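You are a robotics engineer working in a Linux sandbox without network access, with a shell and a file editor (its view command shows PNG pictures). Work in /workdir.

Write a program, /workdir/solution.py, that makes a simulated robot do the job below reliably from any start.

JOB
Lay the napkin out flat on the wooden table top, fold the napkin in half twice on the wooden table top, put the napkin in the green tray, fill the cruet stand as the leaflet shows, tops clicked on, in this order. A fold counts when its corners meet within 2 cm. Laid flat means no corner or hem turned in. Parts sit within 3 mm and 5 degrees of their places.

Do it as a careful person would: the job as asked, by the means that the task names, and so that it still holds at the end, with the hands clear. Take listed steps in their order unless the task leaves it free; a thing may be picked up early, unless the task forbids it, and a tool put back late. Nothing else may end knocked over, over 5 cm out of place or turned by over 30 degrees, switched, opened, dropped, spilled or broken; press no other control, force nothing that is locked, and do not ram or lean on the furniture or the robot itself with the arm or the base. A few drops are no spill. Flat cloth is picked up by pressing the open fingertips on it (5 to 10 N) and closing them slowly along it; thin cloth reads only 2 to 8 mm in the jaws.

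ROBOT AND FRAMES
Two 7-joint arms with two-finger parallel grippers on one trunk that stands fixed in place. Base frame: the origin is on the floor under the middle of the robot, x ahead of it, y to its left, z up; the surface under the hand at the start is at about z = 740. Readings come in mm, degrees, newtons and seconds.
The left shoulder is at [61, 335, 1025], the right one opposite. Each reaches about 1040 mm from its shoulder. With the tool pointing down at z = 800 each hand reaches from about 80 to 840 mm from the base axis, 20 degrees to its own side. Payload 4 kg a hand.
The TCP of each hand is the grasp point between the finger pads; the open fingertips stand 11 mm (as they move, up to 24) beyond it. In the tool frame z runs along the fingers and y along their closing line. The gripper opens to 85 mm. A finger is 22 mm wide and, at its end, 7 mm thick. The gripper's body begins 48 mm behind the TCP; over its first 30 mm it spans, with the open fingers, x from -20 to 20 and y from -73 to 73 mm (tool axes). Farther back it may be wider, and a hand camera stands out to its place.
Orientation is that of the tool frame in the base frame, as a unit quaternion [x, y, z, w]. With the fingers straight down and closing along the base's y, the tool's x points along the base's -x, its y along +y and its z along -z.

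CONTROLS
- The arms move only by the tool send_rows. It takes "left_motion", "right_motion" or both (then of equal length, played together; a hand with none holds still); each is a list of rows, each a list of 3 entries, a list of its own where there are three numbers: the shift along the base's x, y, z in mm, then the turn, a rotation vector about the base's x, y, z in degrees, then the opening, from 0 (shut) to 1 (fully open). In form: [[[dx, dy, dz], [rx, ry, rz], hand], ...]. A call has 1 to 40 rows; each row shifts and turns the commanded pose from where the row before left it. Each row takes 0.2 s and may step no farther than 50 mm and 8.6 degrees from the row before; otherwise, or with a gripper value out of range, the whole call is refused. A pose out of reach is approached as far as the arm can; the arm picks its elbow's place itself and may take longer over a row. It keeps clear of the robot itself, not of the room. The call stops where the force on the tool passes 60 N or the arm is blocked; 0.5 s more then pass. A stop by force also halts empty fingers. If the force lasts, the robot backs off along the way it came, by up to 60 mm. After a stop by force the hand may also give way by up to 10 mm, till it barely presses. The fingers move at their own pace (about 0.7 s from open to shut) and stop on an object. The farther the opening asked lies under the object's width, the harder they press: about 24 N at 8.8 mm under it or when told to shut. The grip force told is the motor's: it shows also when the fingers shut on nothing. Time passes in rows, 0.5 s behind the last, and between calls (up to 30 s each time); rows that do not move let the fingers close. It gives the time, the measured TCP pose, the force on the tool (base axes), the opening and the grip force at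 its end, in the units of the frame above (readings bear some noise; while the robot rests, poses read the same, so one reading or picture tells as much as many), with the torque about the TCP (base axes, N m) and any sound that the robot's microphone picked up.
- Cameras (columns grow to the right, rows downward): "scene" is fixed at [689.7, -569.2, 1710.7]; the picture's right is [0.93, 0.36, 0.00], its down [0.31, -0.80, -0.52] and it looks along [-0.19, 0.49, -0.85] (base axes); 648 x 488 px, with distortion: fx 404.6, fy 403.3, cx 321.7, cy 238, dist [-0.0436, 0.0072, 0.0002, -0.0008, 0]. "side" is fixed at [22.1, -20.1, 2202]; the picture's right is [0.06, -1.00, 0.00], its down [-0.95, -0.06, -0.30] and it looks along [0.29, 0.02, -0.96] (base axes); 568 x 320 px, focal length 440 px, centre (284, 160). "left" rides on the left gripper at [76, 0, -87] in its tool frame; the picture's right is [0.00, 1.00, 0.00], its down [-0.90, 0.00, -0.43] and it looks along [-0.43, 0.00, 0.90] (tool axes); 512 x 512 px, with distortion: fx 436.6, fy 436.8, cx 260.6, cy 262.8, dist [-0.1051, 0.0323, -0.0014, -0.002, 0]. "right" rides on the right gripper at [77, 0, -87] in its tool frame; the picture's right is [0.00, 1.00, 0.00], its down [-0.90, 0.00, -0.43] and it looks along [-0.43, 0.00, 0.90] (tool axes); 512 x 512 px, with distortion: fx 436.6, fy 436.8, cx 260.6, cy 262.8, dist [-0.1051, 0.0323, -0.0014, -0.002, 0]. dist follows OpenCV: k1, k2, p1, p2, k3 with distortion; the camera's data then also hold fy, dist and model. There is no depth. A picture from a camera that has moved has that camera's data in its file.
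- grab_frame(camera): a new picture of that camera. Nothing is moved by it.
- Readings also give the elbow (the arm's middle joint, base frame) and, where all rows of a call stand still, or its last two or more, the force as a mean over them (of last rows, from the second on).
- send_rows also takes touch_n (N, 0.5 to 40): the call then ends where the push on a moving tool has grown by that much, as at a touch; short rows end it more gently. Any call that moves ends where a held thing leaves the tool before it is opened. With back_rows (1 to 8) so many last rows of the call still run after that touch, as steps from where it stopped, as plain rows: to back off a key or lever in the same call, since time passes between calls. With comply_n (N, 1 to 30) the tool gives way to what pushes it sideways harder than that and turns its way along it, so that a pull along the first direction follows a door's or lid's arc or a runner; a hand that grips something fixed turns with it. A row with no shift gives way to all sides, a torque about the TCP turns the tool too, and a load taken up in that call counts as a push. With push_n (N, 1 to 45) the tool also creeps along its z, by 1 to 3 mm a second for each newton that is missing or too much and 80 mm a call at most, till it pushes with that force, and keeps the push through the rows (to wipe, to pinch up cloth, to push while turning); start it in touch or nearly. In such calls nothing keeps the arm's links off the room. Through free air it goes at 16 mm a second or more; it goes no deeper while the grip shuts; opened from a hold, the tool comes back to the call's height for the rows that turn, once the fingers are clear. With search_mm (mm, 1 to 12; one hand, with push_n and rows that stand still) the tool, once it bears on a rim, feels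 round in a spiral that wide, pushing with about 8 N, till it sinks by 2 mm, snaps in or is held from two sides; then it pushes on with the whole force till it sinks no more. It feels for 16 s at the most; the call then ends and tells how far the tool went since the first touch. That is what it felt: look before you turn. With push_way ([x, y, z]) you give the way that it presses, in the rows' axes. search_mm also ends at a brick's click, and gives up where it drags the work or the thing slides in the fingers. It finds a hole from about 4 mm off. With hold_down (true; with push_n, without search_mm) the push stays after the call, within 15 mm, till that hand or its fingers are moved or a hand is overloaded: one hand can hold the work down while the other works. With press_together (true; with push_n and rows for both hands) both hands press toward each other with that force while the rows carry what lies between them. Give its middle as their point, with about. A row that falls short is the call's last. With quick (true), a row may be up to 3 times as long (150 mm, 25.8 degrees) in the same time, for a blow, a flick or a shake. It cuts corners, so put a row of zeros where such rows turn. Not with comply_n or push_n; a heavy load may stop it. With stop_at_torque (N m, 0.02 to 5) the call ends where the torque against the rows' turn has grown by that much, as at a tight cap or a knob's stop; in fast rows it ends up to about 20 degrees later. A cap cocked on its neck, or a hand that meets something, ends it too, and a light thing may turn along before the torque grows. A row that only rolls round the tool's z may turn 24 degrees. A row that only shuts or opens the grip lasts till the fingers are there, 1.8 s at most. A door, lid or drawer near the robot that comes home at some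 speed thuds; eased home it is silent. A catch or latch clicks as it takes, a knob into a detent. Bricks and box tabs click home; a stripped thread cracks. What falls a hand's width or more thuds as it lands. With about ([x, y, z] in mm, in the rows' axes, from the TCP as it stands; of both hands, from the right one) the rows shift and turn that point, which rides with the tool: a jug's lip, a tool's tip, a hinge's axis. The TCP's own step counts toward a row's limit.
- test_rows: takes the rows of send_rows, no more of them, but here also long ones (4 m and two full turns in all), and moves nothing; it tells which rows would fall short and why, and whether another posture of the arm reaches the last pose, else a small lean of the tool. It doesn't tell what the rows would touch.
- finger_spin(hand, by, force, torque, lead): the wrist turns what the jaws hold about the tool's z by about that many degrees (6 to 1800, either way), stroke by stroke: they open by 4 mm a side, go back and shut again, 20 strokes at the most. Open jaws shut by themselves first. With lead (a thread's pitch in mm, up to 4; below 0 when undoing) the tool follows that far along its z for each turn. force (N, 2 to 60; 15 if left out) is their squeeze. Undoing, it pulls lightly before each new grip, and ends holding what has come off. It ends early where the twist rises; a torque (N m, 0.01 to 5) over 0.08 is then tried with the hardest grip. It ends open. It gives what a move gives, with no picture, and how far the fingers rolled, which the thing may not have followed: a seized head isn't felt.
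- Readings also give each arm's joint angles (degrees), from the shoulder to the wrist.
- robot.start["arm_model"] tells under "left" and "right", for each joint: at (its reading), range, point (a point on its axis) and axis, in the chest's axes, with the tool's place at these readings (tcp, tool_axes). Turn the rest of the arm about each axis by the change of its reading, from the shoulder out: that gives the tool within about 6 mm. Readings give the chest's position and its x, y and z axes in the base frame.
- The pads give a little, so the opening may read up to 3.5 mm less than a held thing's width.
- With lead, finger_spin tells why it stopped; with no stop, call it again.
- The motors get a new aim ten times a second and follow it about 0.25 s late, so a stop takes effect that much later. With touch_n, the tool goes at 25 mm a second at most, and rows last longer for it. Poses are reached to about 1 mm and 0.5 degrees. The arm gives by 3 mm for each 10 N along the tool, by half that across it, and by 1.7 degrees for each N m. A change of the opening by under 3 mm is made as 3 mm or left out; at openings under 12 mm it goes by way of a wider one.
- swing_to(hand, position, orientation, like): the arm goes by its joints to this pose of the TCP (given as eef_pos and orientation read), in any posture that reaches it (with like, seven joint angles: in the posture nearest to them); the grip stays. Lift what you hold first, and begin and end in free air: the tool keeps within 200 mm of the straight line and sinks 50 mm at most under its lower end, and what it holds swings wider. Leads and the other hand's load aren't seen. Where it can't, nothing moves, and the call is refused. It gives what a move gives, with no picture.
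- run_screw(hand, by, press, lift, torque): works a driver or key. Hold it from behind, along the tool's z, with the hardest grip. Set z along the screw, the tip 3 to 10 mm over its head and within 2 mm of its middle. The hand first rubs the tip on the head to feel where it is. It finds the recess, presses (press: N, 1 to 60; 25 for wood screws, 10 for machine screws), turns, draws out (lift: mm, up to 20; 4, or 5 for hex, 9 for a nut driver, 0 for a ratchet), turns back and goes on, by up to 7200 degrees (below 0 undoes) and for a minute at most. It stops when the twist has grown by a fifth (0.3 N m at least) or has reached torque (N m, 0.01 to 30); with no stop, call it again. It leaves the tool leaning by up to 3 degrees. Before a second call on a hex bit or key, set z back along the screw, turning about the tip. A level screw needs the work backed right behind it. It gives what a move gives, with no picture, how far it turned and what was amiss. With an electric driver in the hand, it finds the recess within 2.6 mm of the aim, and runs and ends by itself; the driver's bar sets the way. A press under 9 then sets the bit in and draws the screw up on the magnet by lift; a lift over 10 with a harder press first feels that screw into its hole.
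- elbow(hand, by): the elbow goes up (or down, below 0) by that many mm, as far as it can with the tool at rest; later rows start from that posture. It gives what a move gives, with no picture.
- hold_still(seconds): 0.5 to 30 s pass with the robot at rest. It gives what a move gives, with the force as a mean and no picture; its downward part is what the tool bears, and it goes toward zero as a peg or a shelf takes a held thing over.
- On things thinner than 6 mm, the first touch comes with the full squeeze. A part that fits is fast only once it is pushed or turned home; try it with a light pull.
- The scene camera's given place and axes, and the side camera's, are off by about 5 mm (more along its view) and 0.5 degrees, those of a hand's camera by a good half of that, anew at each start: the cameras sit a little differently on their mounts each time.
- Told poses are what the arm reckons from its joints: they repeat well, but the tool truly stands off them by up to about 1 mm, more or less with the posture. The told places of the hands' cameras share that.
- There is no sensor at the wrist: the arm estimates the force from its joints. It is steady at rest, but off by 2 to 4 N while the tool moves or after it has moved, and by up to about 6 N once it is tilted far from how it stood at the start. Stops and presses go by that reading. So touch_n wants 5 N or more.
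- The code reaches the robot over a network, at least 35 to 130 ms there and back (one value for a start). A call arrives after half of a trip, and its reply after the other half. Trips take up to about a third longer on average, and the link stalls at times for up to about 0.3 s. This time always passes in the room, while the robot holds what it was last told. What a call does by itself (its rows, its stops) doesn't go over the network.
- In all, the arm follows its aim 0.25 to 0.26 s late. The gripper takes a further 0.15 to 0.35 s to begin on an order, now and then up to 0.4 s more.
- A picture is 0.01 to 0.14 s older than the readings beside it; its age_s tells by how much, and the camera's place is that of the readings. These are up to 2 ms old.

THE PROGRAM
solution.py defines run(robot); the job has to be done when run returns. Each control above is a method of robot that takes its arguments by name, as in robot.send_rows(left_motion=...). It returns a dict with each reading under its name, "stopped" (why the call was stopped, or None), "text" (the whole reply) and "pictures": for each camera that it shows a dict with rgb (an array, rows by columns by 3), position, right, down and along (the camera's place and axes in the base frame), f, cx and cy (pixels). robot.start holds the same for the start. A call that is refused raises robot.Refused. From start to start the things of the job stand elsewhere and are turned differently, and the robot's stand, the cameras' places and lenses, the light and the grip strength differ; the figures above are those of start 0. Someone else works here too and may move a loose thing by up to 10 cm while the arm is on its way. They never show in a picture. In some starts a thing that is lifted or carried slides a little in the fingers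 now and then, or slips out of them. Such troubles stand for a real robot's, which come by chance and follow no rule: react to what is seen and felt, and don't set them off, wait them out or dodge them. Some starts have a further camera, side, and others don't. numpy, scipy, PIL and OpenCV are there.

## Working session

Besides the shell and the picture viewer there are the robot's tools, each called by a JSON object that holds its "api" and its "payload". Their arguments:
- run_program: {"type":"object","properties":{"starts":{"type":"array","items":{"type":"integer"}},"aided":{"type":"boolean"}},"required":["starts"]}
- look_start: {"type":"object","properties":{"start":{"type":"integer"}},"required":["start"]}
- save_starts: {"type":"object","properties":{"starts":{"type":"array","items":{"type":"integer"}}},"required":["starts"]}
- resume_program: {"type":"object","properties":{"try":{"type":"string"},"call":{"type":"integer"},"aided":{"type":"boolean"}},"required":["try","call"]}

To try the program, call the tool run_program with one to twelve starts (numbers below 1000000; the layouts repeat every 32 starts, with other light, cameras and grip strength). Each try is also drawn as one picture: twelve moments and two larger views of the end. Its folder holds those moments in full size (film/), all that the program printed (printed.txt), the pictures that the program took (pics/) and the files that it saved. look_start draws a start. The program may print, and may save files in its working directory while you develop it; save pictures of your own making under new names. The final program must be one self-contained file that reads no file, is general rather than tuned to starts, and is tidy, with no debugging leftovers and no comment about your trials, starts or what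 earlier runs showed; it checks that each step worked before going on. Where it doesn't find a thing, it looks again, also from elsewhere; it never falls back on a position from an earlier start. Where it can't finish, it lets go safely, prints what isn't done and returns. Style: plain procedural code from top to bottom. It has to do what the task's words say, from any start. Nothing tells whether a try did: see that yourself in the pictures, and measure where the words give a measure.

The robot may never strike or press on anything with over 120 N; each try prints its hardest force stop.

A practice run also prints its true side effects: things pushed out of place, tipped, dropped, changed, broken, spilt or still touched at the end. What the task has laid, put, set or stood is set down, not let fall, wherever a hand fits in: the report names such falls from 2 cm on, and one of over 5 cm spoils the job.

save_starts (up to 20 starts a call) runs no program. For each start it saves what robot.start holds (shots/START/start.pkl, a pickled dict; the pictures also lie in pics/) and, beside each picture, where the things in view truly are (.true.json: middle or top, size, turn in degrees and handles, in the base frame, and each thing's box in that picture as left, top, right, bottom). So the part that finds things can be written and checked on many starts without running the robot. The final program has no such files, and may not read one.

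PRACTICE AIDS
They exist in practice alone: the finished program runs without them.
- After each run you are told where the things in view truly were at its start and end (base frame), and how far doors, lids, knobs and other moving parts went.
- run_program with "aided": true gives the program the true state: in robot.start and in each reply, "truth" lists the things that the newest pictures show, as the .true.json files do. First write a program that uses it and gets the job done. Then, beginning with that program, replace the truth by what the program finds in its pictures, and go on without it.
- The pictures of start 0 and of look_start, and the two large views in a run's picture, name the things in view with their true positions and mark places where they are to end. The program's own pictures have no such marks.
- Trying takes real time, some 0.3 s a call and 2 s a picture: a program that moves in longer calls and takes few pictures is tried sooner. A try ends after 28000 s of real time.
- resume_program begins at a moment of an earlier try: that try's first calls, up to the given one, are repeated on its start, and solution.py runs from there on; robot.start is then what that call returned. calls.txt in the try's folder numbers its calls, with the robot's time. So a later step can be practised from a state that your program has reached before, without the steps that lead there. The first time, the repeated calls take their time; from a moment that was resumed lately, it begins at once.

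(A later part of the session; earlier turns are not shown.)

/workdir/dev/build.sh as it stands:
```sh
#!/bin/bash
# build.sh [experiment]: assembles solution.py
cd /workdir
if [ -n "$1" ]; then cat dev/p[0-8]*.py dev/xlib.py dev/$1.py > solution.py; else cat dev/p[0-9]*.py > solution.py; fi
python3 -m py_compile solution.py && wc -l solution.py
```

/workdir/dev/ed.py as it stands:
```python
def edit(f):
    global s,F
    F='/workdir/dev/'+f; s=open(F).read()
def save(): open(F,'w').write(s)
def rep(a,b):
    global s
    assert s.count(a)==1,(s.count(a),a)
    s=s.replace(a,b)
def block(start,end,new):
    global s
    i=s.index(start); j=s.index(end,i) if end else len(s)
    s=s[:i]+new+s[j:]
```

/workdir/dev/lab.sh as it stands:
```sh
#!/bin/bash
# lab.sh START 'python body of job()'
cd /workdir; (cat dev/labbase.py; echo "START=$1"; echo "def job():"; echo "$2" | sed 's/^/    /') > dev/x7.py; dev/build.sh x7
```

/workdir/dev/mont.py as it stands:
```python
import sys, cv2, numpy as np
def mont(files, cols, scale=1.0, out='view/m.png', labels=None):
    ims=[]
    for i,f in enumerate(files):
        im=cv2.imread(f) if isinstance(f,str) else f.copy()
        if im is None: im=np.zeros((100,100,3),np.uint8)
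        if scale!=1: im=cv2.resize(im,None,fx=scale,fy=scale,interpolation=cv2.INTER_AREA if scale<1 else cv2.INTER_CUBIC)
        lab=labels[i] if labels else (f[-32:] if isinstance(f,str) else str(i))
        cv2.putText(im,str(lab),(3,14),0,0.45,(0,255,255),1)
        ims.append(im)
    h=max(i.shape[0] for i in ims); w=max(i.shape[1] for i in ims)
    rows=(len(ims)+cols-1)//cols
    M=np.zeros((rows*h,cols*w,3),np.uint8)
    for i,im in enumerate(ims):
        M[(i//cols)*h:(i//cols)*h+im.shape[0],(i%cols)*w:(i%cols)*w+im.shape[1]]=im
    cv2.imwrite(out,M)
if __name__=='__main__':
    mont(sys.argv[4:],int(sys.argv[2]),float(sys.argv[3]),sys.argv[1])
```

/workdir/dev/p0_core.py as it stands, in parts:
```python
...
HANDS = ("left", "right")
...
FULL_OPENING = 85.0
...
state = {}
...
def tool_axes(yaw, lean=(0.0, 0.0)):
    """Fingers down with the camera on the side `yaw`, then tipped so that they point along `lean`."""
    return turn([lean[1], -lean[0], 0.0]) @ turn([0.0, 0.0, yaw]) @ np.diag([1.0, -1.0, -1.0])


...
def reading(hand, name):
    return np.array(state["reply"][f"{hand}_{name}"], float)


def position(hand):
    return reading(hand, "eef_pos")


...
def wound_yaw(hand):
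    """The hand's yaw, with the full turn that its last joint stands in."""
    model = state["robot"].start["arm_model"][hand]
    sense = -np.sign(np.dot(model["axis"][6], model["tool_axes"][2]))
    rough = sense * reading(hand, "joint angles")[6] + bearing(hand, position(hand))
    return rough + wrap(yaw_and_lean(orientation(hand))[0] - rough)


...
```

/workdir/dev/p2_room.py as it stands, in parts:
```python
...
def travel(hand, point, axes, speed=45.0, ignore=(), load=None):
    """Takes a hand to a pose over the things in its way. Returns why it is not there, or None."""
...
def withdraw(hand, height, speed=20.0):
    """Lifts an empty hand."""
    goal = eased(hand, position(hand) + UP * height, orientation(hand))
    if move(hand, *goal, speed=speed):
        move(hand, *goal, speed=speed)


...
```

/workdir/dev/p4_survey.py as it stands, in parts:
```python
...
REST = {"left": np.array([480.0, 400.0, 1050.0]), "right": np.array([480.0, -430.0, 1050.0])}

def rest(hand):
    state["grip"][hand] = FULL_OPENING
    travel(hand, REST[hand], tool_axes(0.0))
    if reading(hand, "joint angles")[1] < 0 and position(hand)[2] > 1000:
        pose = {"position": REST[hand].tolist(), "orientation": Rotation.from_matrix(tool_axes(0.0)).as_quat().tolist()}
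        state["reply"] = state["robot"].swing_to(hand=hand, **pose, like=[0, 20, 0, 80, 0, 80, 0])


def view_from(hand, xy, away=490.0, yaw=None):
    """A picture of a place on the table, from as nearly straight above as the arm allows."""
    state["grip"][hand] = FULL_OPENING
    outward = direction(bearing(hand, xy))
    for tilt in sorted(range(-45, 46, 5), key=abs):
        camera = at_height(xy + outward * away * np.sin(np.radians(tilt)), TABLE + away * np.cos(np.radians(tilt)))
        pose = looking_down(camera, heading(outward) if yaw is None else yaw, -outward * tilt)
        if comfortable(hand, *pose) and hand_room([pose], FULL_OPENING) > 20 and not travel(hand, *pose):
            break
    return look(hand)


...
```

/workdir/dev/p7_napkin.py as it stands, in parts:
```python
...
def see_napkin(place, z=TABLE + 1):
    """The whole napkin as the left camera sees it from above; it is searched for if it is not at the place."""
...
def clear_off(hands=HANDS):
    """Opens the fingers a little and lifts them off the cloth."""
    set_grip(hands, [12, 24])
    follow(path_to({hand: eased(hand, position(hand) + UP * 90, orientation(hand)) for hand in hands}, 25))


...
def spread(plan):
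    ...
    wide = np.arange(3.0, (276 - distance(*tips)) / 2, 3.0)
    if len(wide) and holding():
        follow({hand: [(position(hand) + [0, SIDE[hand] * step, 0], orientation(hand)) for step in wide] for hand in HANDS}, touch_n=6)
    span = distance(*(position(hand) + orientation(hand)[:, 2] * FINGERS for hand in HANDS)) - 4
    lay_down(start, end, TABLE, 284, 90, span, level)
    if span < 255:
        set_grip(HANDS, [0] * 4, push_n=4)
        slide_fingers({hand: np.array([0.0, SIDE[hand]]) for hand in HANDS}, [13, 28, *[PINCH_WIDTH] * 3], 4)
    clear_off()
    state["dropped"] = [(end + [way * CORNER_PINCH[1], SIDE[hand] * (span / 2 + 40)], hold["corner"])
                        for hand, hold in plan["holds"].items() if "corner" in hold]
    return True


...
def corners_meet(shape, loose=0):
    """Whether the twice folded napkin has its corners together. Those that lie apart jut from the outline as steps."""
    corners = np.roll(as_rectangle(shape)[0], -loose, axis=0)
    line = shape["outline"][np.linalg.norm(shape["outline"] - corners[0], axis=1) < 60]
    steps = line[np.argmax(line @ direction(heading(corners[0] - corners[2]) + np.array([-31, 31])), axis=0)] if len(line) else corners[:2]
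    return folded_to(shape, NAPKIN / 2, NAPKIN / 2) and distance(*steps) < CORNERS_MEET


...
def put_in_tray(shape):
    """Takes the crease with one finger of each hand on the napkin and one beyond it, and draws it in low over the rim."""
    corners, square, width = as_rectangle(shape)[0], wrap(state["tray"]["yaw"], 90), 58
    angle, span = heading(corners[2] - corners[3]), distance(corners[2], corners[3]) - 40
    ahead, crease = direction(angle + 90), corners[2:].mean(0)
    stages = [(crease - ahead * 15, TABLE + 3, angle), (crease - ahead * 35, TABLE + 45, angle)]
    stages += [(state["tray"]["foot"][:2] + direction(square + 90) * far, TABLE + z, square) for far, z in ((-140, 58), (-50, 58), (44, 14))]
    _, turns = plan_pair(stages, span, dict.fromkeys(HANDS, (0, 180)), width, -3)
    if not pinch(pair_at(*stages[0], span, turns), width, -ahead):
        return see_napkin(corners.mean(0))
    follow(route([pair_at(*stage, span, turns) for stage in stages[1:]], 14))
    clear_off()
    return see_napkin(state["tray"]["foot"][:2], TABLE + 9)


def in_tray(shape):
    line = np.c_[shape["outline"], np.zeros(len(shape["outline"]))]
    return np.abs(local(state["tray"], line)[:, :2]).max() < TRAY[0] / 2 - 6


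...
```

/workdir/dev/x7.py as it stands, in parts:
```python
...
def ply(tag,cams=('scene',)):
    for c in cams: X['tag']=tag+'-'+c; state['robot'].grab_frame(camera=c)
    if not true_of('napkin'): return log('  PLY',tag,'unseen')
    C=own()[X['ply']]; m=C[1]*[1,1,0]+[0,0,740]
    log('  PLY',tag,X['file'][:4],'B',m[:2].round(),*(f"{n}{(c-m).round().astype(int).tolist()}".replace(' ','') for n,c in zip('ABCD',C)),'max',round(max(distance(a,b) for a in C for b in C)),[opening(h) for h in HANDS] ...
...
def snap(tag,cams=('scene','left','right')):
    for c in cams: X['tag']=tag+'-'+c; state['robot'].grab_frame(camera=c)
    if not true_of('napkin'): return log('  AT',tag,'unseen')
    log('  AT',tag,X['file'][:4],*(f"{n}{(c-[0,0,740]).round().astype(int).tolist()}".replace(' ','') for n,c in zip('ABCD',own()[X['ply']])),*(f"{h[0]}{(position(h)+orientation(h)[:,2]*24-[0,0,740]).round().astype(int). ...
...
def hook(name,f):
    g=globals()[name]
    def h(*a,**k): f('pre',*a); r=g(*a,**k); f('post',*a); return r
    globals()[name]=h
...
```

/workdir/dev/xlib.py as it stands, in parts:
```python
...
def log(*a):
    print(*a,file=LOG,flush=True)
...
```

```bash
cd /workdir; python3 - <<'EOF'
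exec(open('dev/ed.py').read())
edit('p4_survey.py')
block('def rest(hand)','def view_from','''def rest(hand):
    """Takes an empty hand to its place of rest, and its arm back to a plain posture if it has wound itself up."""
    state["grip"][hand] = FULL_OPENING
    stuck = travel(hand, REST[hand], tool_axes(0.0))
    if stuck:
        withdraw(hand, max(1020 - position(hand)[2], 0))
    joints = reading(hand, "joint angles")
    if (stuck or min(joints[1], joints[5]) < 0 or abs(joints[4]) > 100) and position(hand)[2] > 960:
        pose = {"position": REST[hand].tolist(), "orientation": Rotation.from_matrix(tool_axes(0.0)).as_quat().tolist()}
        state["reply"] = state["robot"].swing_to(hand=hand, **pose, like=[0, 20, 0, 80, 0, 80, 0])


''')
save()
edit('p0_core.py')
rep('with the full turn that its last joint stands in','with the full turn that its wrist stands in')
rep('sense * reading(hand, "joint angles")[6] +','sense * reading(hand, "joint angles")[[4, 6]].sum() +')
save()
edit('p7_napkin.py')
rep('''    clear_off()
    return see_napkin(corners[0] + (along''','''    clear_off()
    for hand in HANDS:
        rest(hand)
    return see_napkin(corners[0] + (along''')
save()
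EOF
cat > dev/jc.txt <<'EOF'
rest("right"); log(reading("right","joint angles"))
s=see_napkin(np.array([466.,73])); ply("start")
hook("pinch",lambda w,*a: w=="post" and snap("pinched",("left",)))
F=follow
def fol(paths,**k):
    if len(paths.get("left",[]))>15 and state["grip"]["left"]==0:
        m=len(paths["left"])
        for i,j in ((0,.45),(.45,.72),(.72,1)): F({h:L[int(i*m):int(j*m)] for h,L in paths.items()}); snap(f"sled{j}",("left",))
    else: return F(paths,**k)
globals()["follow"]=fol
s=put_in_tray(s); ply("TRAY"); log(corners_meet(s,1),in_tray(s))
EOF
dev/lab.sh 149 "$(cat dev/jc.txt)"
```

```text
2172 solution.py
```

{"api": "resume_program", "payload": {"try": "055_start149", "call": 141, "aided": true}}

```text
start 149: the program ran to its end; ended at 294 s after 29 calls; force stops 0; side effects: none; picture: runs/056_start149/film.png
truly, at the start (base frame, mm): napkin middle [448.0, -28.0, 754.0], its own corners [[425.0, 10.0, 741.0], [473.0, 49.0, 769.0], [588.0, -18.0, 741.0], [373.0, -118.0, 741.0]], 34% lying open; wooden table top top [685.0, -185.0, 740.0], turned -90.0 degrees; napkin tray top [458.0, 308.0, 745.0], turned -88.0 degrees; cruet stand middle [450.0, -285.0, 761.0], turned -90.0 degrees; oil cruet middle [557.0, -149.0, 794.0], turned -166.0 degrees; vinegar cruet middle [580.0, -523.0, 794.0], turned -85.0 degrees; cheese shaker middle [644.0, -231.0, 784.0], turned 170.0 degrees; chili shaker middle [562.0, -319.0, 784.0], turned 56.0 degrees; pourer middle [503.0, -527.0, 753.0], turned 74.0 degrees; pourer middle [440.0, -530.0, 753.0], turned 68.0 degrees; shaker top middle [549.0, -422.0, 756.0], turned 5.0 degrees; shaker top middle [764.0, -344.0, 748.0], turned -21.0 degrees; white serving board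 middle [525.0, -325.0, 744.0], turned -90.0 degrees; green tray middle [458.0, 308.0, 751.0], turned -88.0 degrees
truly, at the end (base frame, mm): napkin middle [476.0, 292.0, 748.0], its own corners [[559.0, 218.0, 747.0], [557.0, 218.0, 746.0], [555.0, 235.0, 749.0], [550.0, 235.0, 748.0]], 26% lying open; wooden table top top [685.0, -185.0, 740.0], turned -90.0 degrees; napkin tray top [458.0, 308.0, 745.0], turned -88.0 degrees; cruet stand middle [450.0, -285.0, 761.0], turned -90.0 degrees; oil cruet middle [653.0, -319.0, 802.0], turned -166.0 degrees; vinegar cruet middle [580.0, -523.0, 794.0], turned -85.0 degrees; cheese shaker middle [638.0, -407.0, 784.0], turned 169.0 degrees; chili shaker middle [562.0, -319.0, 784.0], turned 56.0 degrees; pourer middle [503.0, -527.0, 753.0], turned 74.0 degrees; pourer middle [440.0, -530.0, 753.0], turned 68.0 degrees; shaker top middle [549.0, -422.0, 756.0], turned 5.0 degrees; shaker top middle [764.0, -344.0, 748.0], turned -21.0 degrees; white serving board middle [525.0, -325.0, 744.0], turned -90.0 degrees; green tray middle [458.0, 308.0, 751.0], turned -88.0 degrees
[-9.9 17.1  5.2 85.2 -1.7 77.7 15.5]
  SEE n001.png 0.26 gap 8 st3 sides [162. 157. 160. 161.] z [2. 1. 4. 3.] top 754.0 mid [466.  72.]
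  PLY start x002 B [543.  -6.] A[-4,2,3] B[0,0,4] C[2,2,1] D[4,0,2] max 8 [85.2, 85.2]
put_in_tray {} c7 t258
  pinch 58 l yaw -0 lean 3 o3.2 r yaw 180 lean 7 o2.8
  AT pinched x003 A[547,-11,3] B[553,-10,3] C[553,-9,1] D[555,-12,2] l[525,107,9]o3.2 r[407,107,12]o2.8 gap 43 c14
  AT sled0.45 x004 A[556,102,3] B[563,102,3] C[563,91,1] D[564,87,2] l[522,196,57]o3.2 r[402,192,58]o2.8 gap 45 c16
  AT sled0.72 x005 A[555,165,4] B[562,167,5] C[562,152,1] D[564,148,1] l[520,272,53]o3.2 r[400,268,54]o2.8 gap 46 c18
  AT sled1 x006 A[550,235,8] B[556,235,9] C[557,218,6] D[559,217,7] l[517,353,14]o3.2 r[396,350,17]o2.8 gap 58 c20
  SEE n007.png 0.26 gap 19 st10 sides [164. 159. 163. 167.] z [7. 6. 9. 8.] top 767.0 mid [472. 290.]
  PLY TRAY x008 B [555. 235.] A[-5,0,8] B[0,0,9] C[2,-17,6] D[4,-17,7] max 19 [85.2, 85.2]
  MEET True 0.26 gap 19 st10 [6, 7, 9] [[559, 218, 7], [557, 218, 6], [555, 235, 9], [550, 235, 8]]
True True
DONE job t293 real 224
```

```bash
cd /workdir; R=runs/056_start149; python3 dev/mont.py view/a.png 5 0.7 $R/x*-left.png $(ls $R/n*.png | tail -1)
```

```text
(no output)
```

View /workdir/view/a.png

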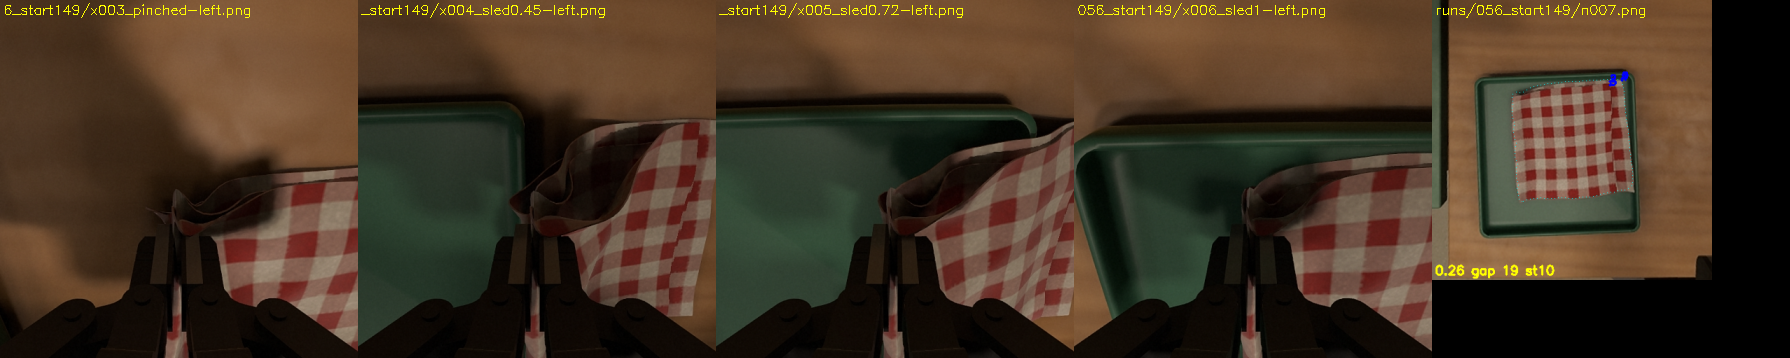

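```bash
cd /workdir; sed -i 's/(0, 180)), width, -3)/(0, 180)), width, -6.5)/; s/(-50, 58), (44, 14))/(-40, 58), (58, 14))/' dev/p7_napkin.py; dev/lab.sh 149 "$(cat dev/jc.txt)"
```

```text
2172 solution.py
```

{"api": "resume_program", "payload": {"try": "055_start149", "call": 141, "aided": true}}

```text
start 149: the program ran to its end; ended at 289 s after 29 calls; force stops 0; side effects: none; picture: runs/057_start149/film.png
truly, at the start (base frame, mm): napkin middle [448.0, -28.0, 754.0], its own corners [[425.0, 10.0, 741.0], [473.0, 49.0, 769.0], [588.0, -18.0, 741.0], [373.0, -118.0, 741.0]], 34% lying open; wooden table top top [685.0, -185.0, 740.0], turned -90.0 degrees; napkin tray top [458.0, 308.0, 745.0], turned -88.0 degrees; cruet stand middle [450.0, -285.0, 761.0], turned -90.0 degrees; oil cruet middle [557.0, -149.0, 794.0], turned -166.0 degrees; vinegar cruet middle [580.0, -523.0, 794.0], turned -85.0 degrees; cheese shaker middle [644.0, -231.0, 784.0], turned 170.0 degrees; chili shaker middle [562.0, -319.0, 784.0], turned 56.0 degrees; pourer middle [503.0, -527.0, 753.0], turned 74.0 degrees; pourer middle [440.0, -530.0, 753.0], turned 68.0 degrees; shaker top middle [549.0, -422.0, 756.0], turned 5.0 degrees; shaker top middle [764.0, -344.0, 748.0], turned -21.0 degrees; white serving board middle [525.0, -325.0, 744.0], turned -90.0 degrees; green tray middle [458.0, 308.0, 751.0], turned -88.0 degrees
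truly, at the end (base frame, mm): napkin middle [460.0, 299.0, 748.0], its own corners [[535.0, 216.0, 746.0], [535.0, 214.0, 746.0], [546.0, 253.0, 747.0], [515.0, 220.0, 748.0]], 28% lying open; wooden table top top [685.0, -185.0, 740.0], turned -90.0 degrees; napkin tray top [458.0, 308.0, 745.0], turned -88.0 degrees; cruet stand middle [450.0, -285.0, 761.0], turned -90.0 degrees; oil cruet middle [653.0, -319.0, 802.0], turned -166.0 degrees; vinegar cruet middle [580.0, -523.0, 794.0], turned -85.0 degrees; cheese shaker middle [638.0, -407.0, 784.0], turned 169.0 degrees; chili shaker middle [562.0, -319.0, 784.0], turned 56.0 degrees; pourer middle [503.0, -527.0, 753.0], turned 74.0 degrees; pourer middle [440.0, -530.0, 753.0], turned 68.0 degrees; shaker top middle [549.0, -422.0, 756.0], turned 5.0 degrees; shaker top middle [764.0, -344.0, 748.0], turned -21.0 degrees; white serving board middle [525.0, -325.0, 744.0], turned -90.0 degrees; green tray middle [458.0, 308.0, 751.0], turned -88.0 degrees
[-13.2  17.4   0.7  85.   -0.4  77.8  14.1]
  SEE n001.png 0.26 gap 8 st3 sides [162. 157. 161. 161.] z [2. 1. 4. 3.] top 754.0 mid [466.  72.]
  PLY start x002 B [543.  -6.] A[-4,2,3] B[0,0,4] C[2,2,1] D[4,0,2] max 8 [85.2, 85.2]
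put_in_tray {} c7 t254
  pinch 58 l yaw 0 lean 9 o2.0 r yaw -180 lean 6 o2.4
  AT pinched x003 A[526,-37,3] B[556,-5,1] C[535,-37,1] D[536,-40,2] l[526,107,11]o2.0 r[405,107,10]o2.4 gap 46 c14
  AT sled0.45 x004 A[523,85,3] B[552,118,2] C[536,82,1] D[537,80,2] l[522,207,60]o2.0 r[401,203,57]o2.4 gap 46 c16
  AT sled0.72 x005 A[520,149,3] B[549,181,10] C[537,145,1] D[538,144,2] l[519,282,53]o2.0 r[399,278,54]o2.4 gap 54 c18
  AT sled1 x006 A[515,220,8] B[547,253,7] C[535,214,6] D[535,216,6] l[517,368,16]o2.0 r[395,364,15]o2.4 gap 72 c20
  SEE n007.png 0.28 gap 45 st11 sides [170. 176. 165. 167.] z [6. 6. 7. 8.] top 762.0 mid [458. 299.]
  PLY TRAY x008 B [546. 253.] A[-31,-33,8] B[0,0,7] C[-11,-39,6] D[-11,-37,6] max 45 [85.2, 85.2]
  MEET False 0.28 gap 45 st11 [42, 43, 43] [[535, 216, 6], [535, 214, 6], [546, 253, 7], [515, 220, 8]]
False True
DONE job t288 real 186
```

```bash
cd /workdir; R=runs/057_start149; python3 dev/mont.py view/a.png 5 0.7 $R/x*-left.png $(ls $R/n*.png | tail -1)
```

```text
(no output)
```

View /workdir/view/a.png

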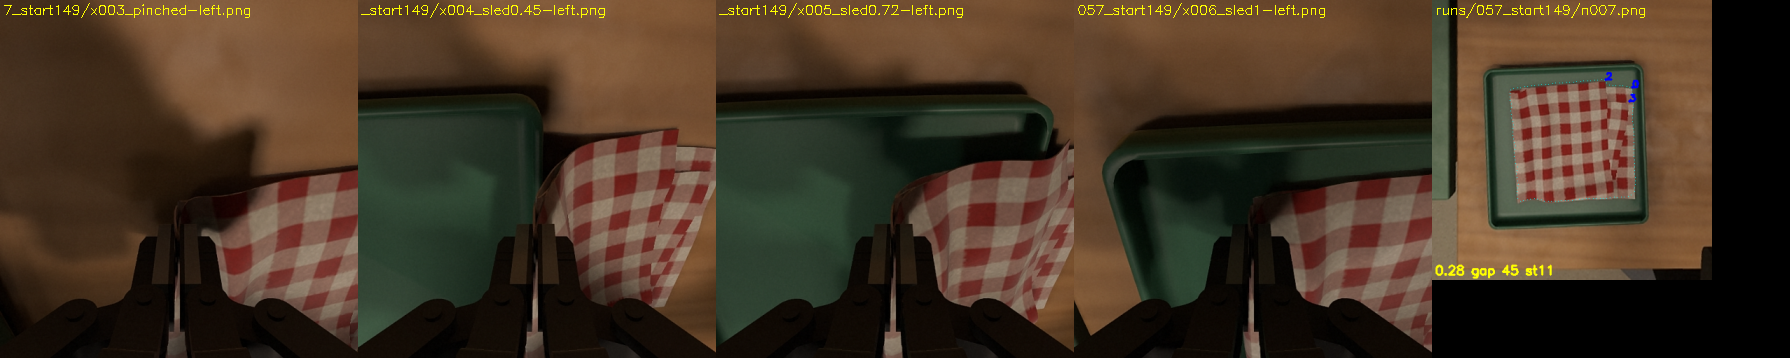

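```bash
cd /workdir; sed -i 's/(0, 180)), width, -6.5)/(0, 180)), width, -1.5)/; s/crease - ahead \* 15, TABLE + 3/crease - ahead * 13, TABLE + 3/' dev/p7_napkin.py; dev/lab.sh 149 "$(cat dev/jc.txt)"
```

```text
2172 solution.py
```

{"api": "resume_program", "payload": {"try": "055_start149", "call": 141, "aided": true}}

```text
start 149: the program ran to its end; ended at 290 s after 29 calls; force stops 0; side effects: none; picture: runs/058_start149/film.png
truly, at the start (base frame, mm): napkin middle [448.0, -28.0, 754.0], its own corners [[425.0, 10.0, 741.0], [473.0, 49.0, 769.0], [588.0, -18.0, 741.0], [373.0, -118.0, 741.0]], 34% lying open; wooden table top top [685.0, -185.0, 740.0], turned -90.0 degrees; napkin tray top [458.0, 308.0, 745.0], turned -88.0 degrees; cruet stand middle [450.0, -285.0, 761.0], turned -90.0 degrees; oil cruet middle [557.0, -149.0, 794.0], turned -166.0 degrees; vinegar cruet middle [580.0, -523.0, 794.0], turned -85.0 degrees; cheese shaker middle [644.0, -231.0, 784.0], turned 170.0 degrees; chili shaker middle [562.0, -319.0, 784.0], turned 56.0 degrees; pourer middle [503.0, -527.0, 753.0], turned 74.0 degrees; pourer middle [440.0, -530.0, 753.0], turned 68.0 degrees; shaker top middle [549.0, -422.0, 756.0], turned 5.0 degrees; shaker top middle [764.0, -344.0, 748.0], turned -21.0 degrees; white serving board middle [525.0, -325.0, 744.0], turned -90.0 degrees; green tray middle [458.0, 308.0, 751.0], turned -88.0 degrees
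truly, at the end (base frame, mm): napkin middle [460.0, 317.0, 749.0], its own corners [[534.0, 241.0, 746.0], [527.0, 223.0, 746.0], [539.0, 260.0, 747.0], [523.0, 245.0, 748.0]], 26% lying open; wooden table top top [685.0, -185.0, 740.0], turned -90.0 degrees; napkin tray top [458.0, 308.0, 745.0], turned -88.0 degrees; cruet stand middle [450.0, -285.0, 761.0], turned -90.0 degrees; oil cruet middle [653.0, -319.0, 802.0], turned -166.0 degrees; vinegar cruet middle [580.0, -523.0, 794.0], turned -85.0 degrees; cheese shaker middle [638.0, -407.0, 784.0], turned 169.0 degrees; chili shaker middle [562.0, -319.0, 784.0], turned 56.0 degrees; pourer middle [503.0, -527.0, 753.0], turned 74.0 degrees; pourer middle [440.0, -530.0, 753.0], turned 68.0 degrees; shaker top middle [549.0, -422.0, 756.0], turned 5.0 degrees; shaker top middle [764.0, -344.0, 748.0], turned -21.0 degrees; white serving board middle [525.0, -325.0, 744.0], turned -90.0 degrees; green tray middle [458.0, 308.0, 751.0], turned -88.0 degrees
[-13.2  17.4   0.7  85.   -0.4  77.8  14.1]
  SEE n001.png 0.26 gap 8 st3 sides [162. 157. 161. 161.] z [2. 1. 4. 3.] top 754.0 mid [466.  72.]
  PLY start x002 B [543.  -6.] A[-4,2,3] B[0,0,4] C[2,2,1] D[4,0,2] max 8 [85.2, 85.2]
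put_in_tray {} c7 t254
  pinch 58 l yaw 0 lean 1 o4.0 r yaw -180 lean 6 o3.6
  AT pinched x003 A[540,-7,3] B[549,-2,4] C[549,-9,1] D[550,-11,2] l[526,110,9]o4.0 r[407,109,10]o3.6 gap 44 c14
  AT sled0.45 x004 A[532,109,3] B[550,125,1] C[542,107,1] D[543,103,2] l[522,207,58]o4.0 r[402,204,60]o3.6 gap 45 c16
  AT sled0.72 x005 A[532,173,13] B[549,187,22] C[537,156,1] D[543,171,4] l[519,283,52]o4.0 r[398,277,53]o3.6 gap 48 c18
  AT sled1 x006 A[527,249,8] B[545,265,7] C[530,225,6] D[539,244,6] l[516,367,16]o4.0 r[396,365,17]o3.6 gap 57 c20
  SEE n007.png 0.26 gap 39 st9 sides [167. 164. 166. 154.] z [6. 6. 7. 8.] top 765.0 mid [454. 313.]
  PLY TRAY x008 B [539. 260.] A[-16,-15,8] B[0,0,7] C[-12,-37,6] D[-5,-19,6] max 39 [85.2, 85.2]
  MEET False 0.26 gap 39 st9 [23, 25, 40] [[534, 241, 6], [527, 223, 6], [539, 260, 7], [523, 245, 8]]
False True
DONE job t289 real 212
```

```bash
cd /workdir; R=runs/058_start149; python3 dev/mont.py view/a.png 5 0.7 $R/x*-left.png $(ls $R/n*.png | tail -1); grep push_n runs/05[678]*/log.txt | cut -c1-170
```

```text
runs/056_start149/log.txt:    c11 t270 l[525.4 137.7 760.7] F[-3. -0.  9.] o58.9 r[404.1 137.6 765.1] F[ 1. -0.  4.] o58.4 {'push_n': 8}   
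runs/056_start149/log.txt:    c12 t273 l[527.2 109.5 766.7] F[-1.  3.  9.] o6.4 r[404.2 109.5 765.9] F[-2.  2.  4.] o2.8 {'push_n': 7}   
runs/057_start149/log.txt:    c11 t266 l[528.1 139.  763. ] F[-2.  2.  9.] o59.2 r[405.2 140.  762.8] F[-0. -0.  7.] o58.9 {'push_n': 8}   
runs/057_start149/log.txt:    c12 t268 l[529.8 110.3 766.7] F[-4.  3.  5.] o5.2 r[405.4 111.4 765.9] F[-0.  1.  9.] o2.8 {'push_n': 7}   
runs/058_start149/log.txt:    c11 t266 l[526.5 137.2 760.3] F[-2.  1.  8.] o58.9 r[404.2 139.  762.8] F[ 0. -0.  2.] o58.4 {'push_n': 8}   
runs/058_start149/log.txt:    c12 t269 l[526.8 109.7 766.9] F[-5.  4.  9.] o5.2 r[406.1 111.2 766.8] F[2. 0. 6.] o4.8 {'push_n': 7}   
```

View /workdir/view/a.png

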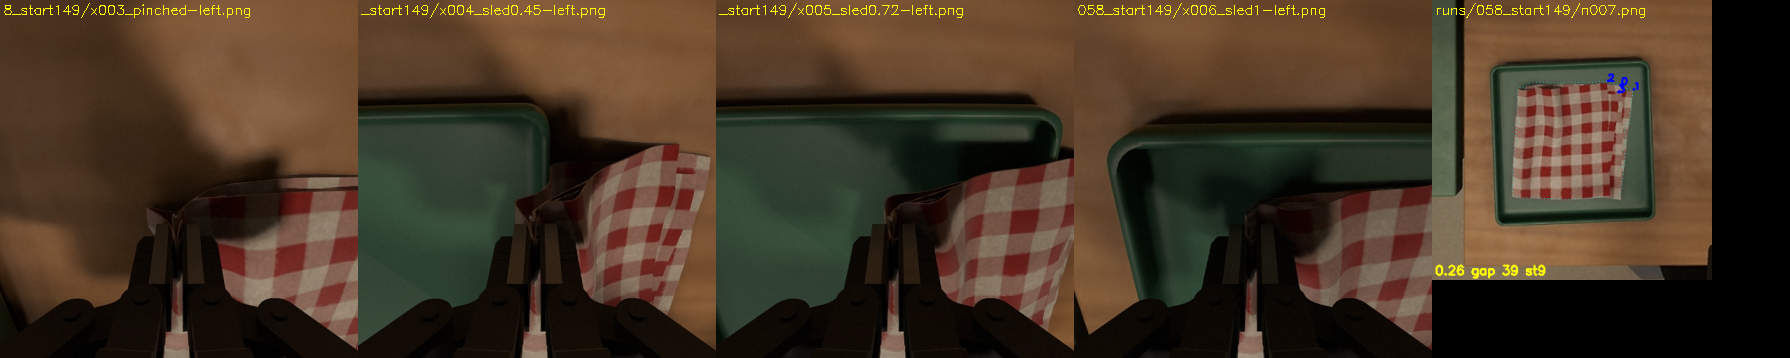

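```bash
cd /workdir && wc -l dev/p*.py dev/xlib.py dev/labbase.py
```

```text
   257 dev/p0_core.py
   134 dev/p1_look.py
   154 dev/p2_room.py
   228 dev/p3_find.py
   170 dev/p4_survey.py
   368 dev/p5_parts.py
   105 dev/p6_cloth.py
   546 dev/p7_napkin.py
    35 dev/p8_job.py
    11 dev/p9_run.py
   105 dev/xlib.py
    57 dev/labbase.py
  2170 total
```

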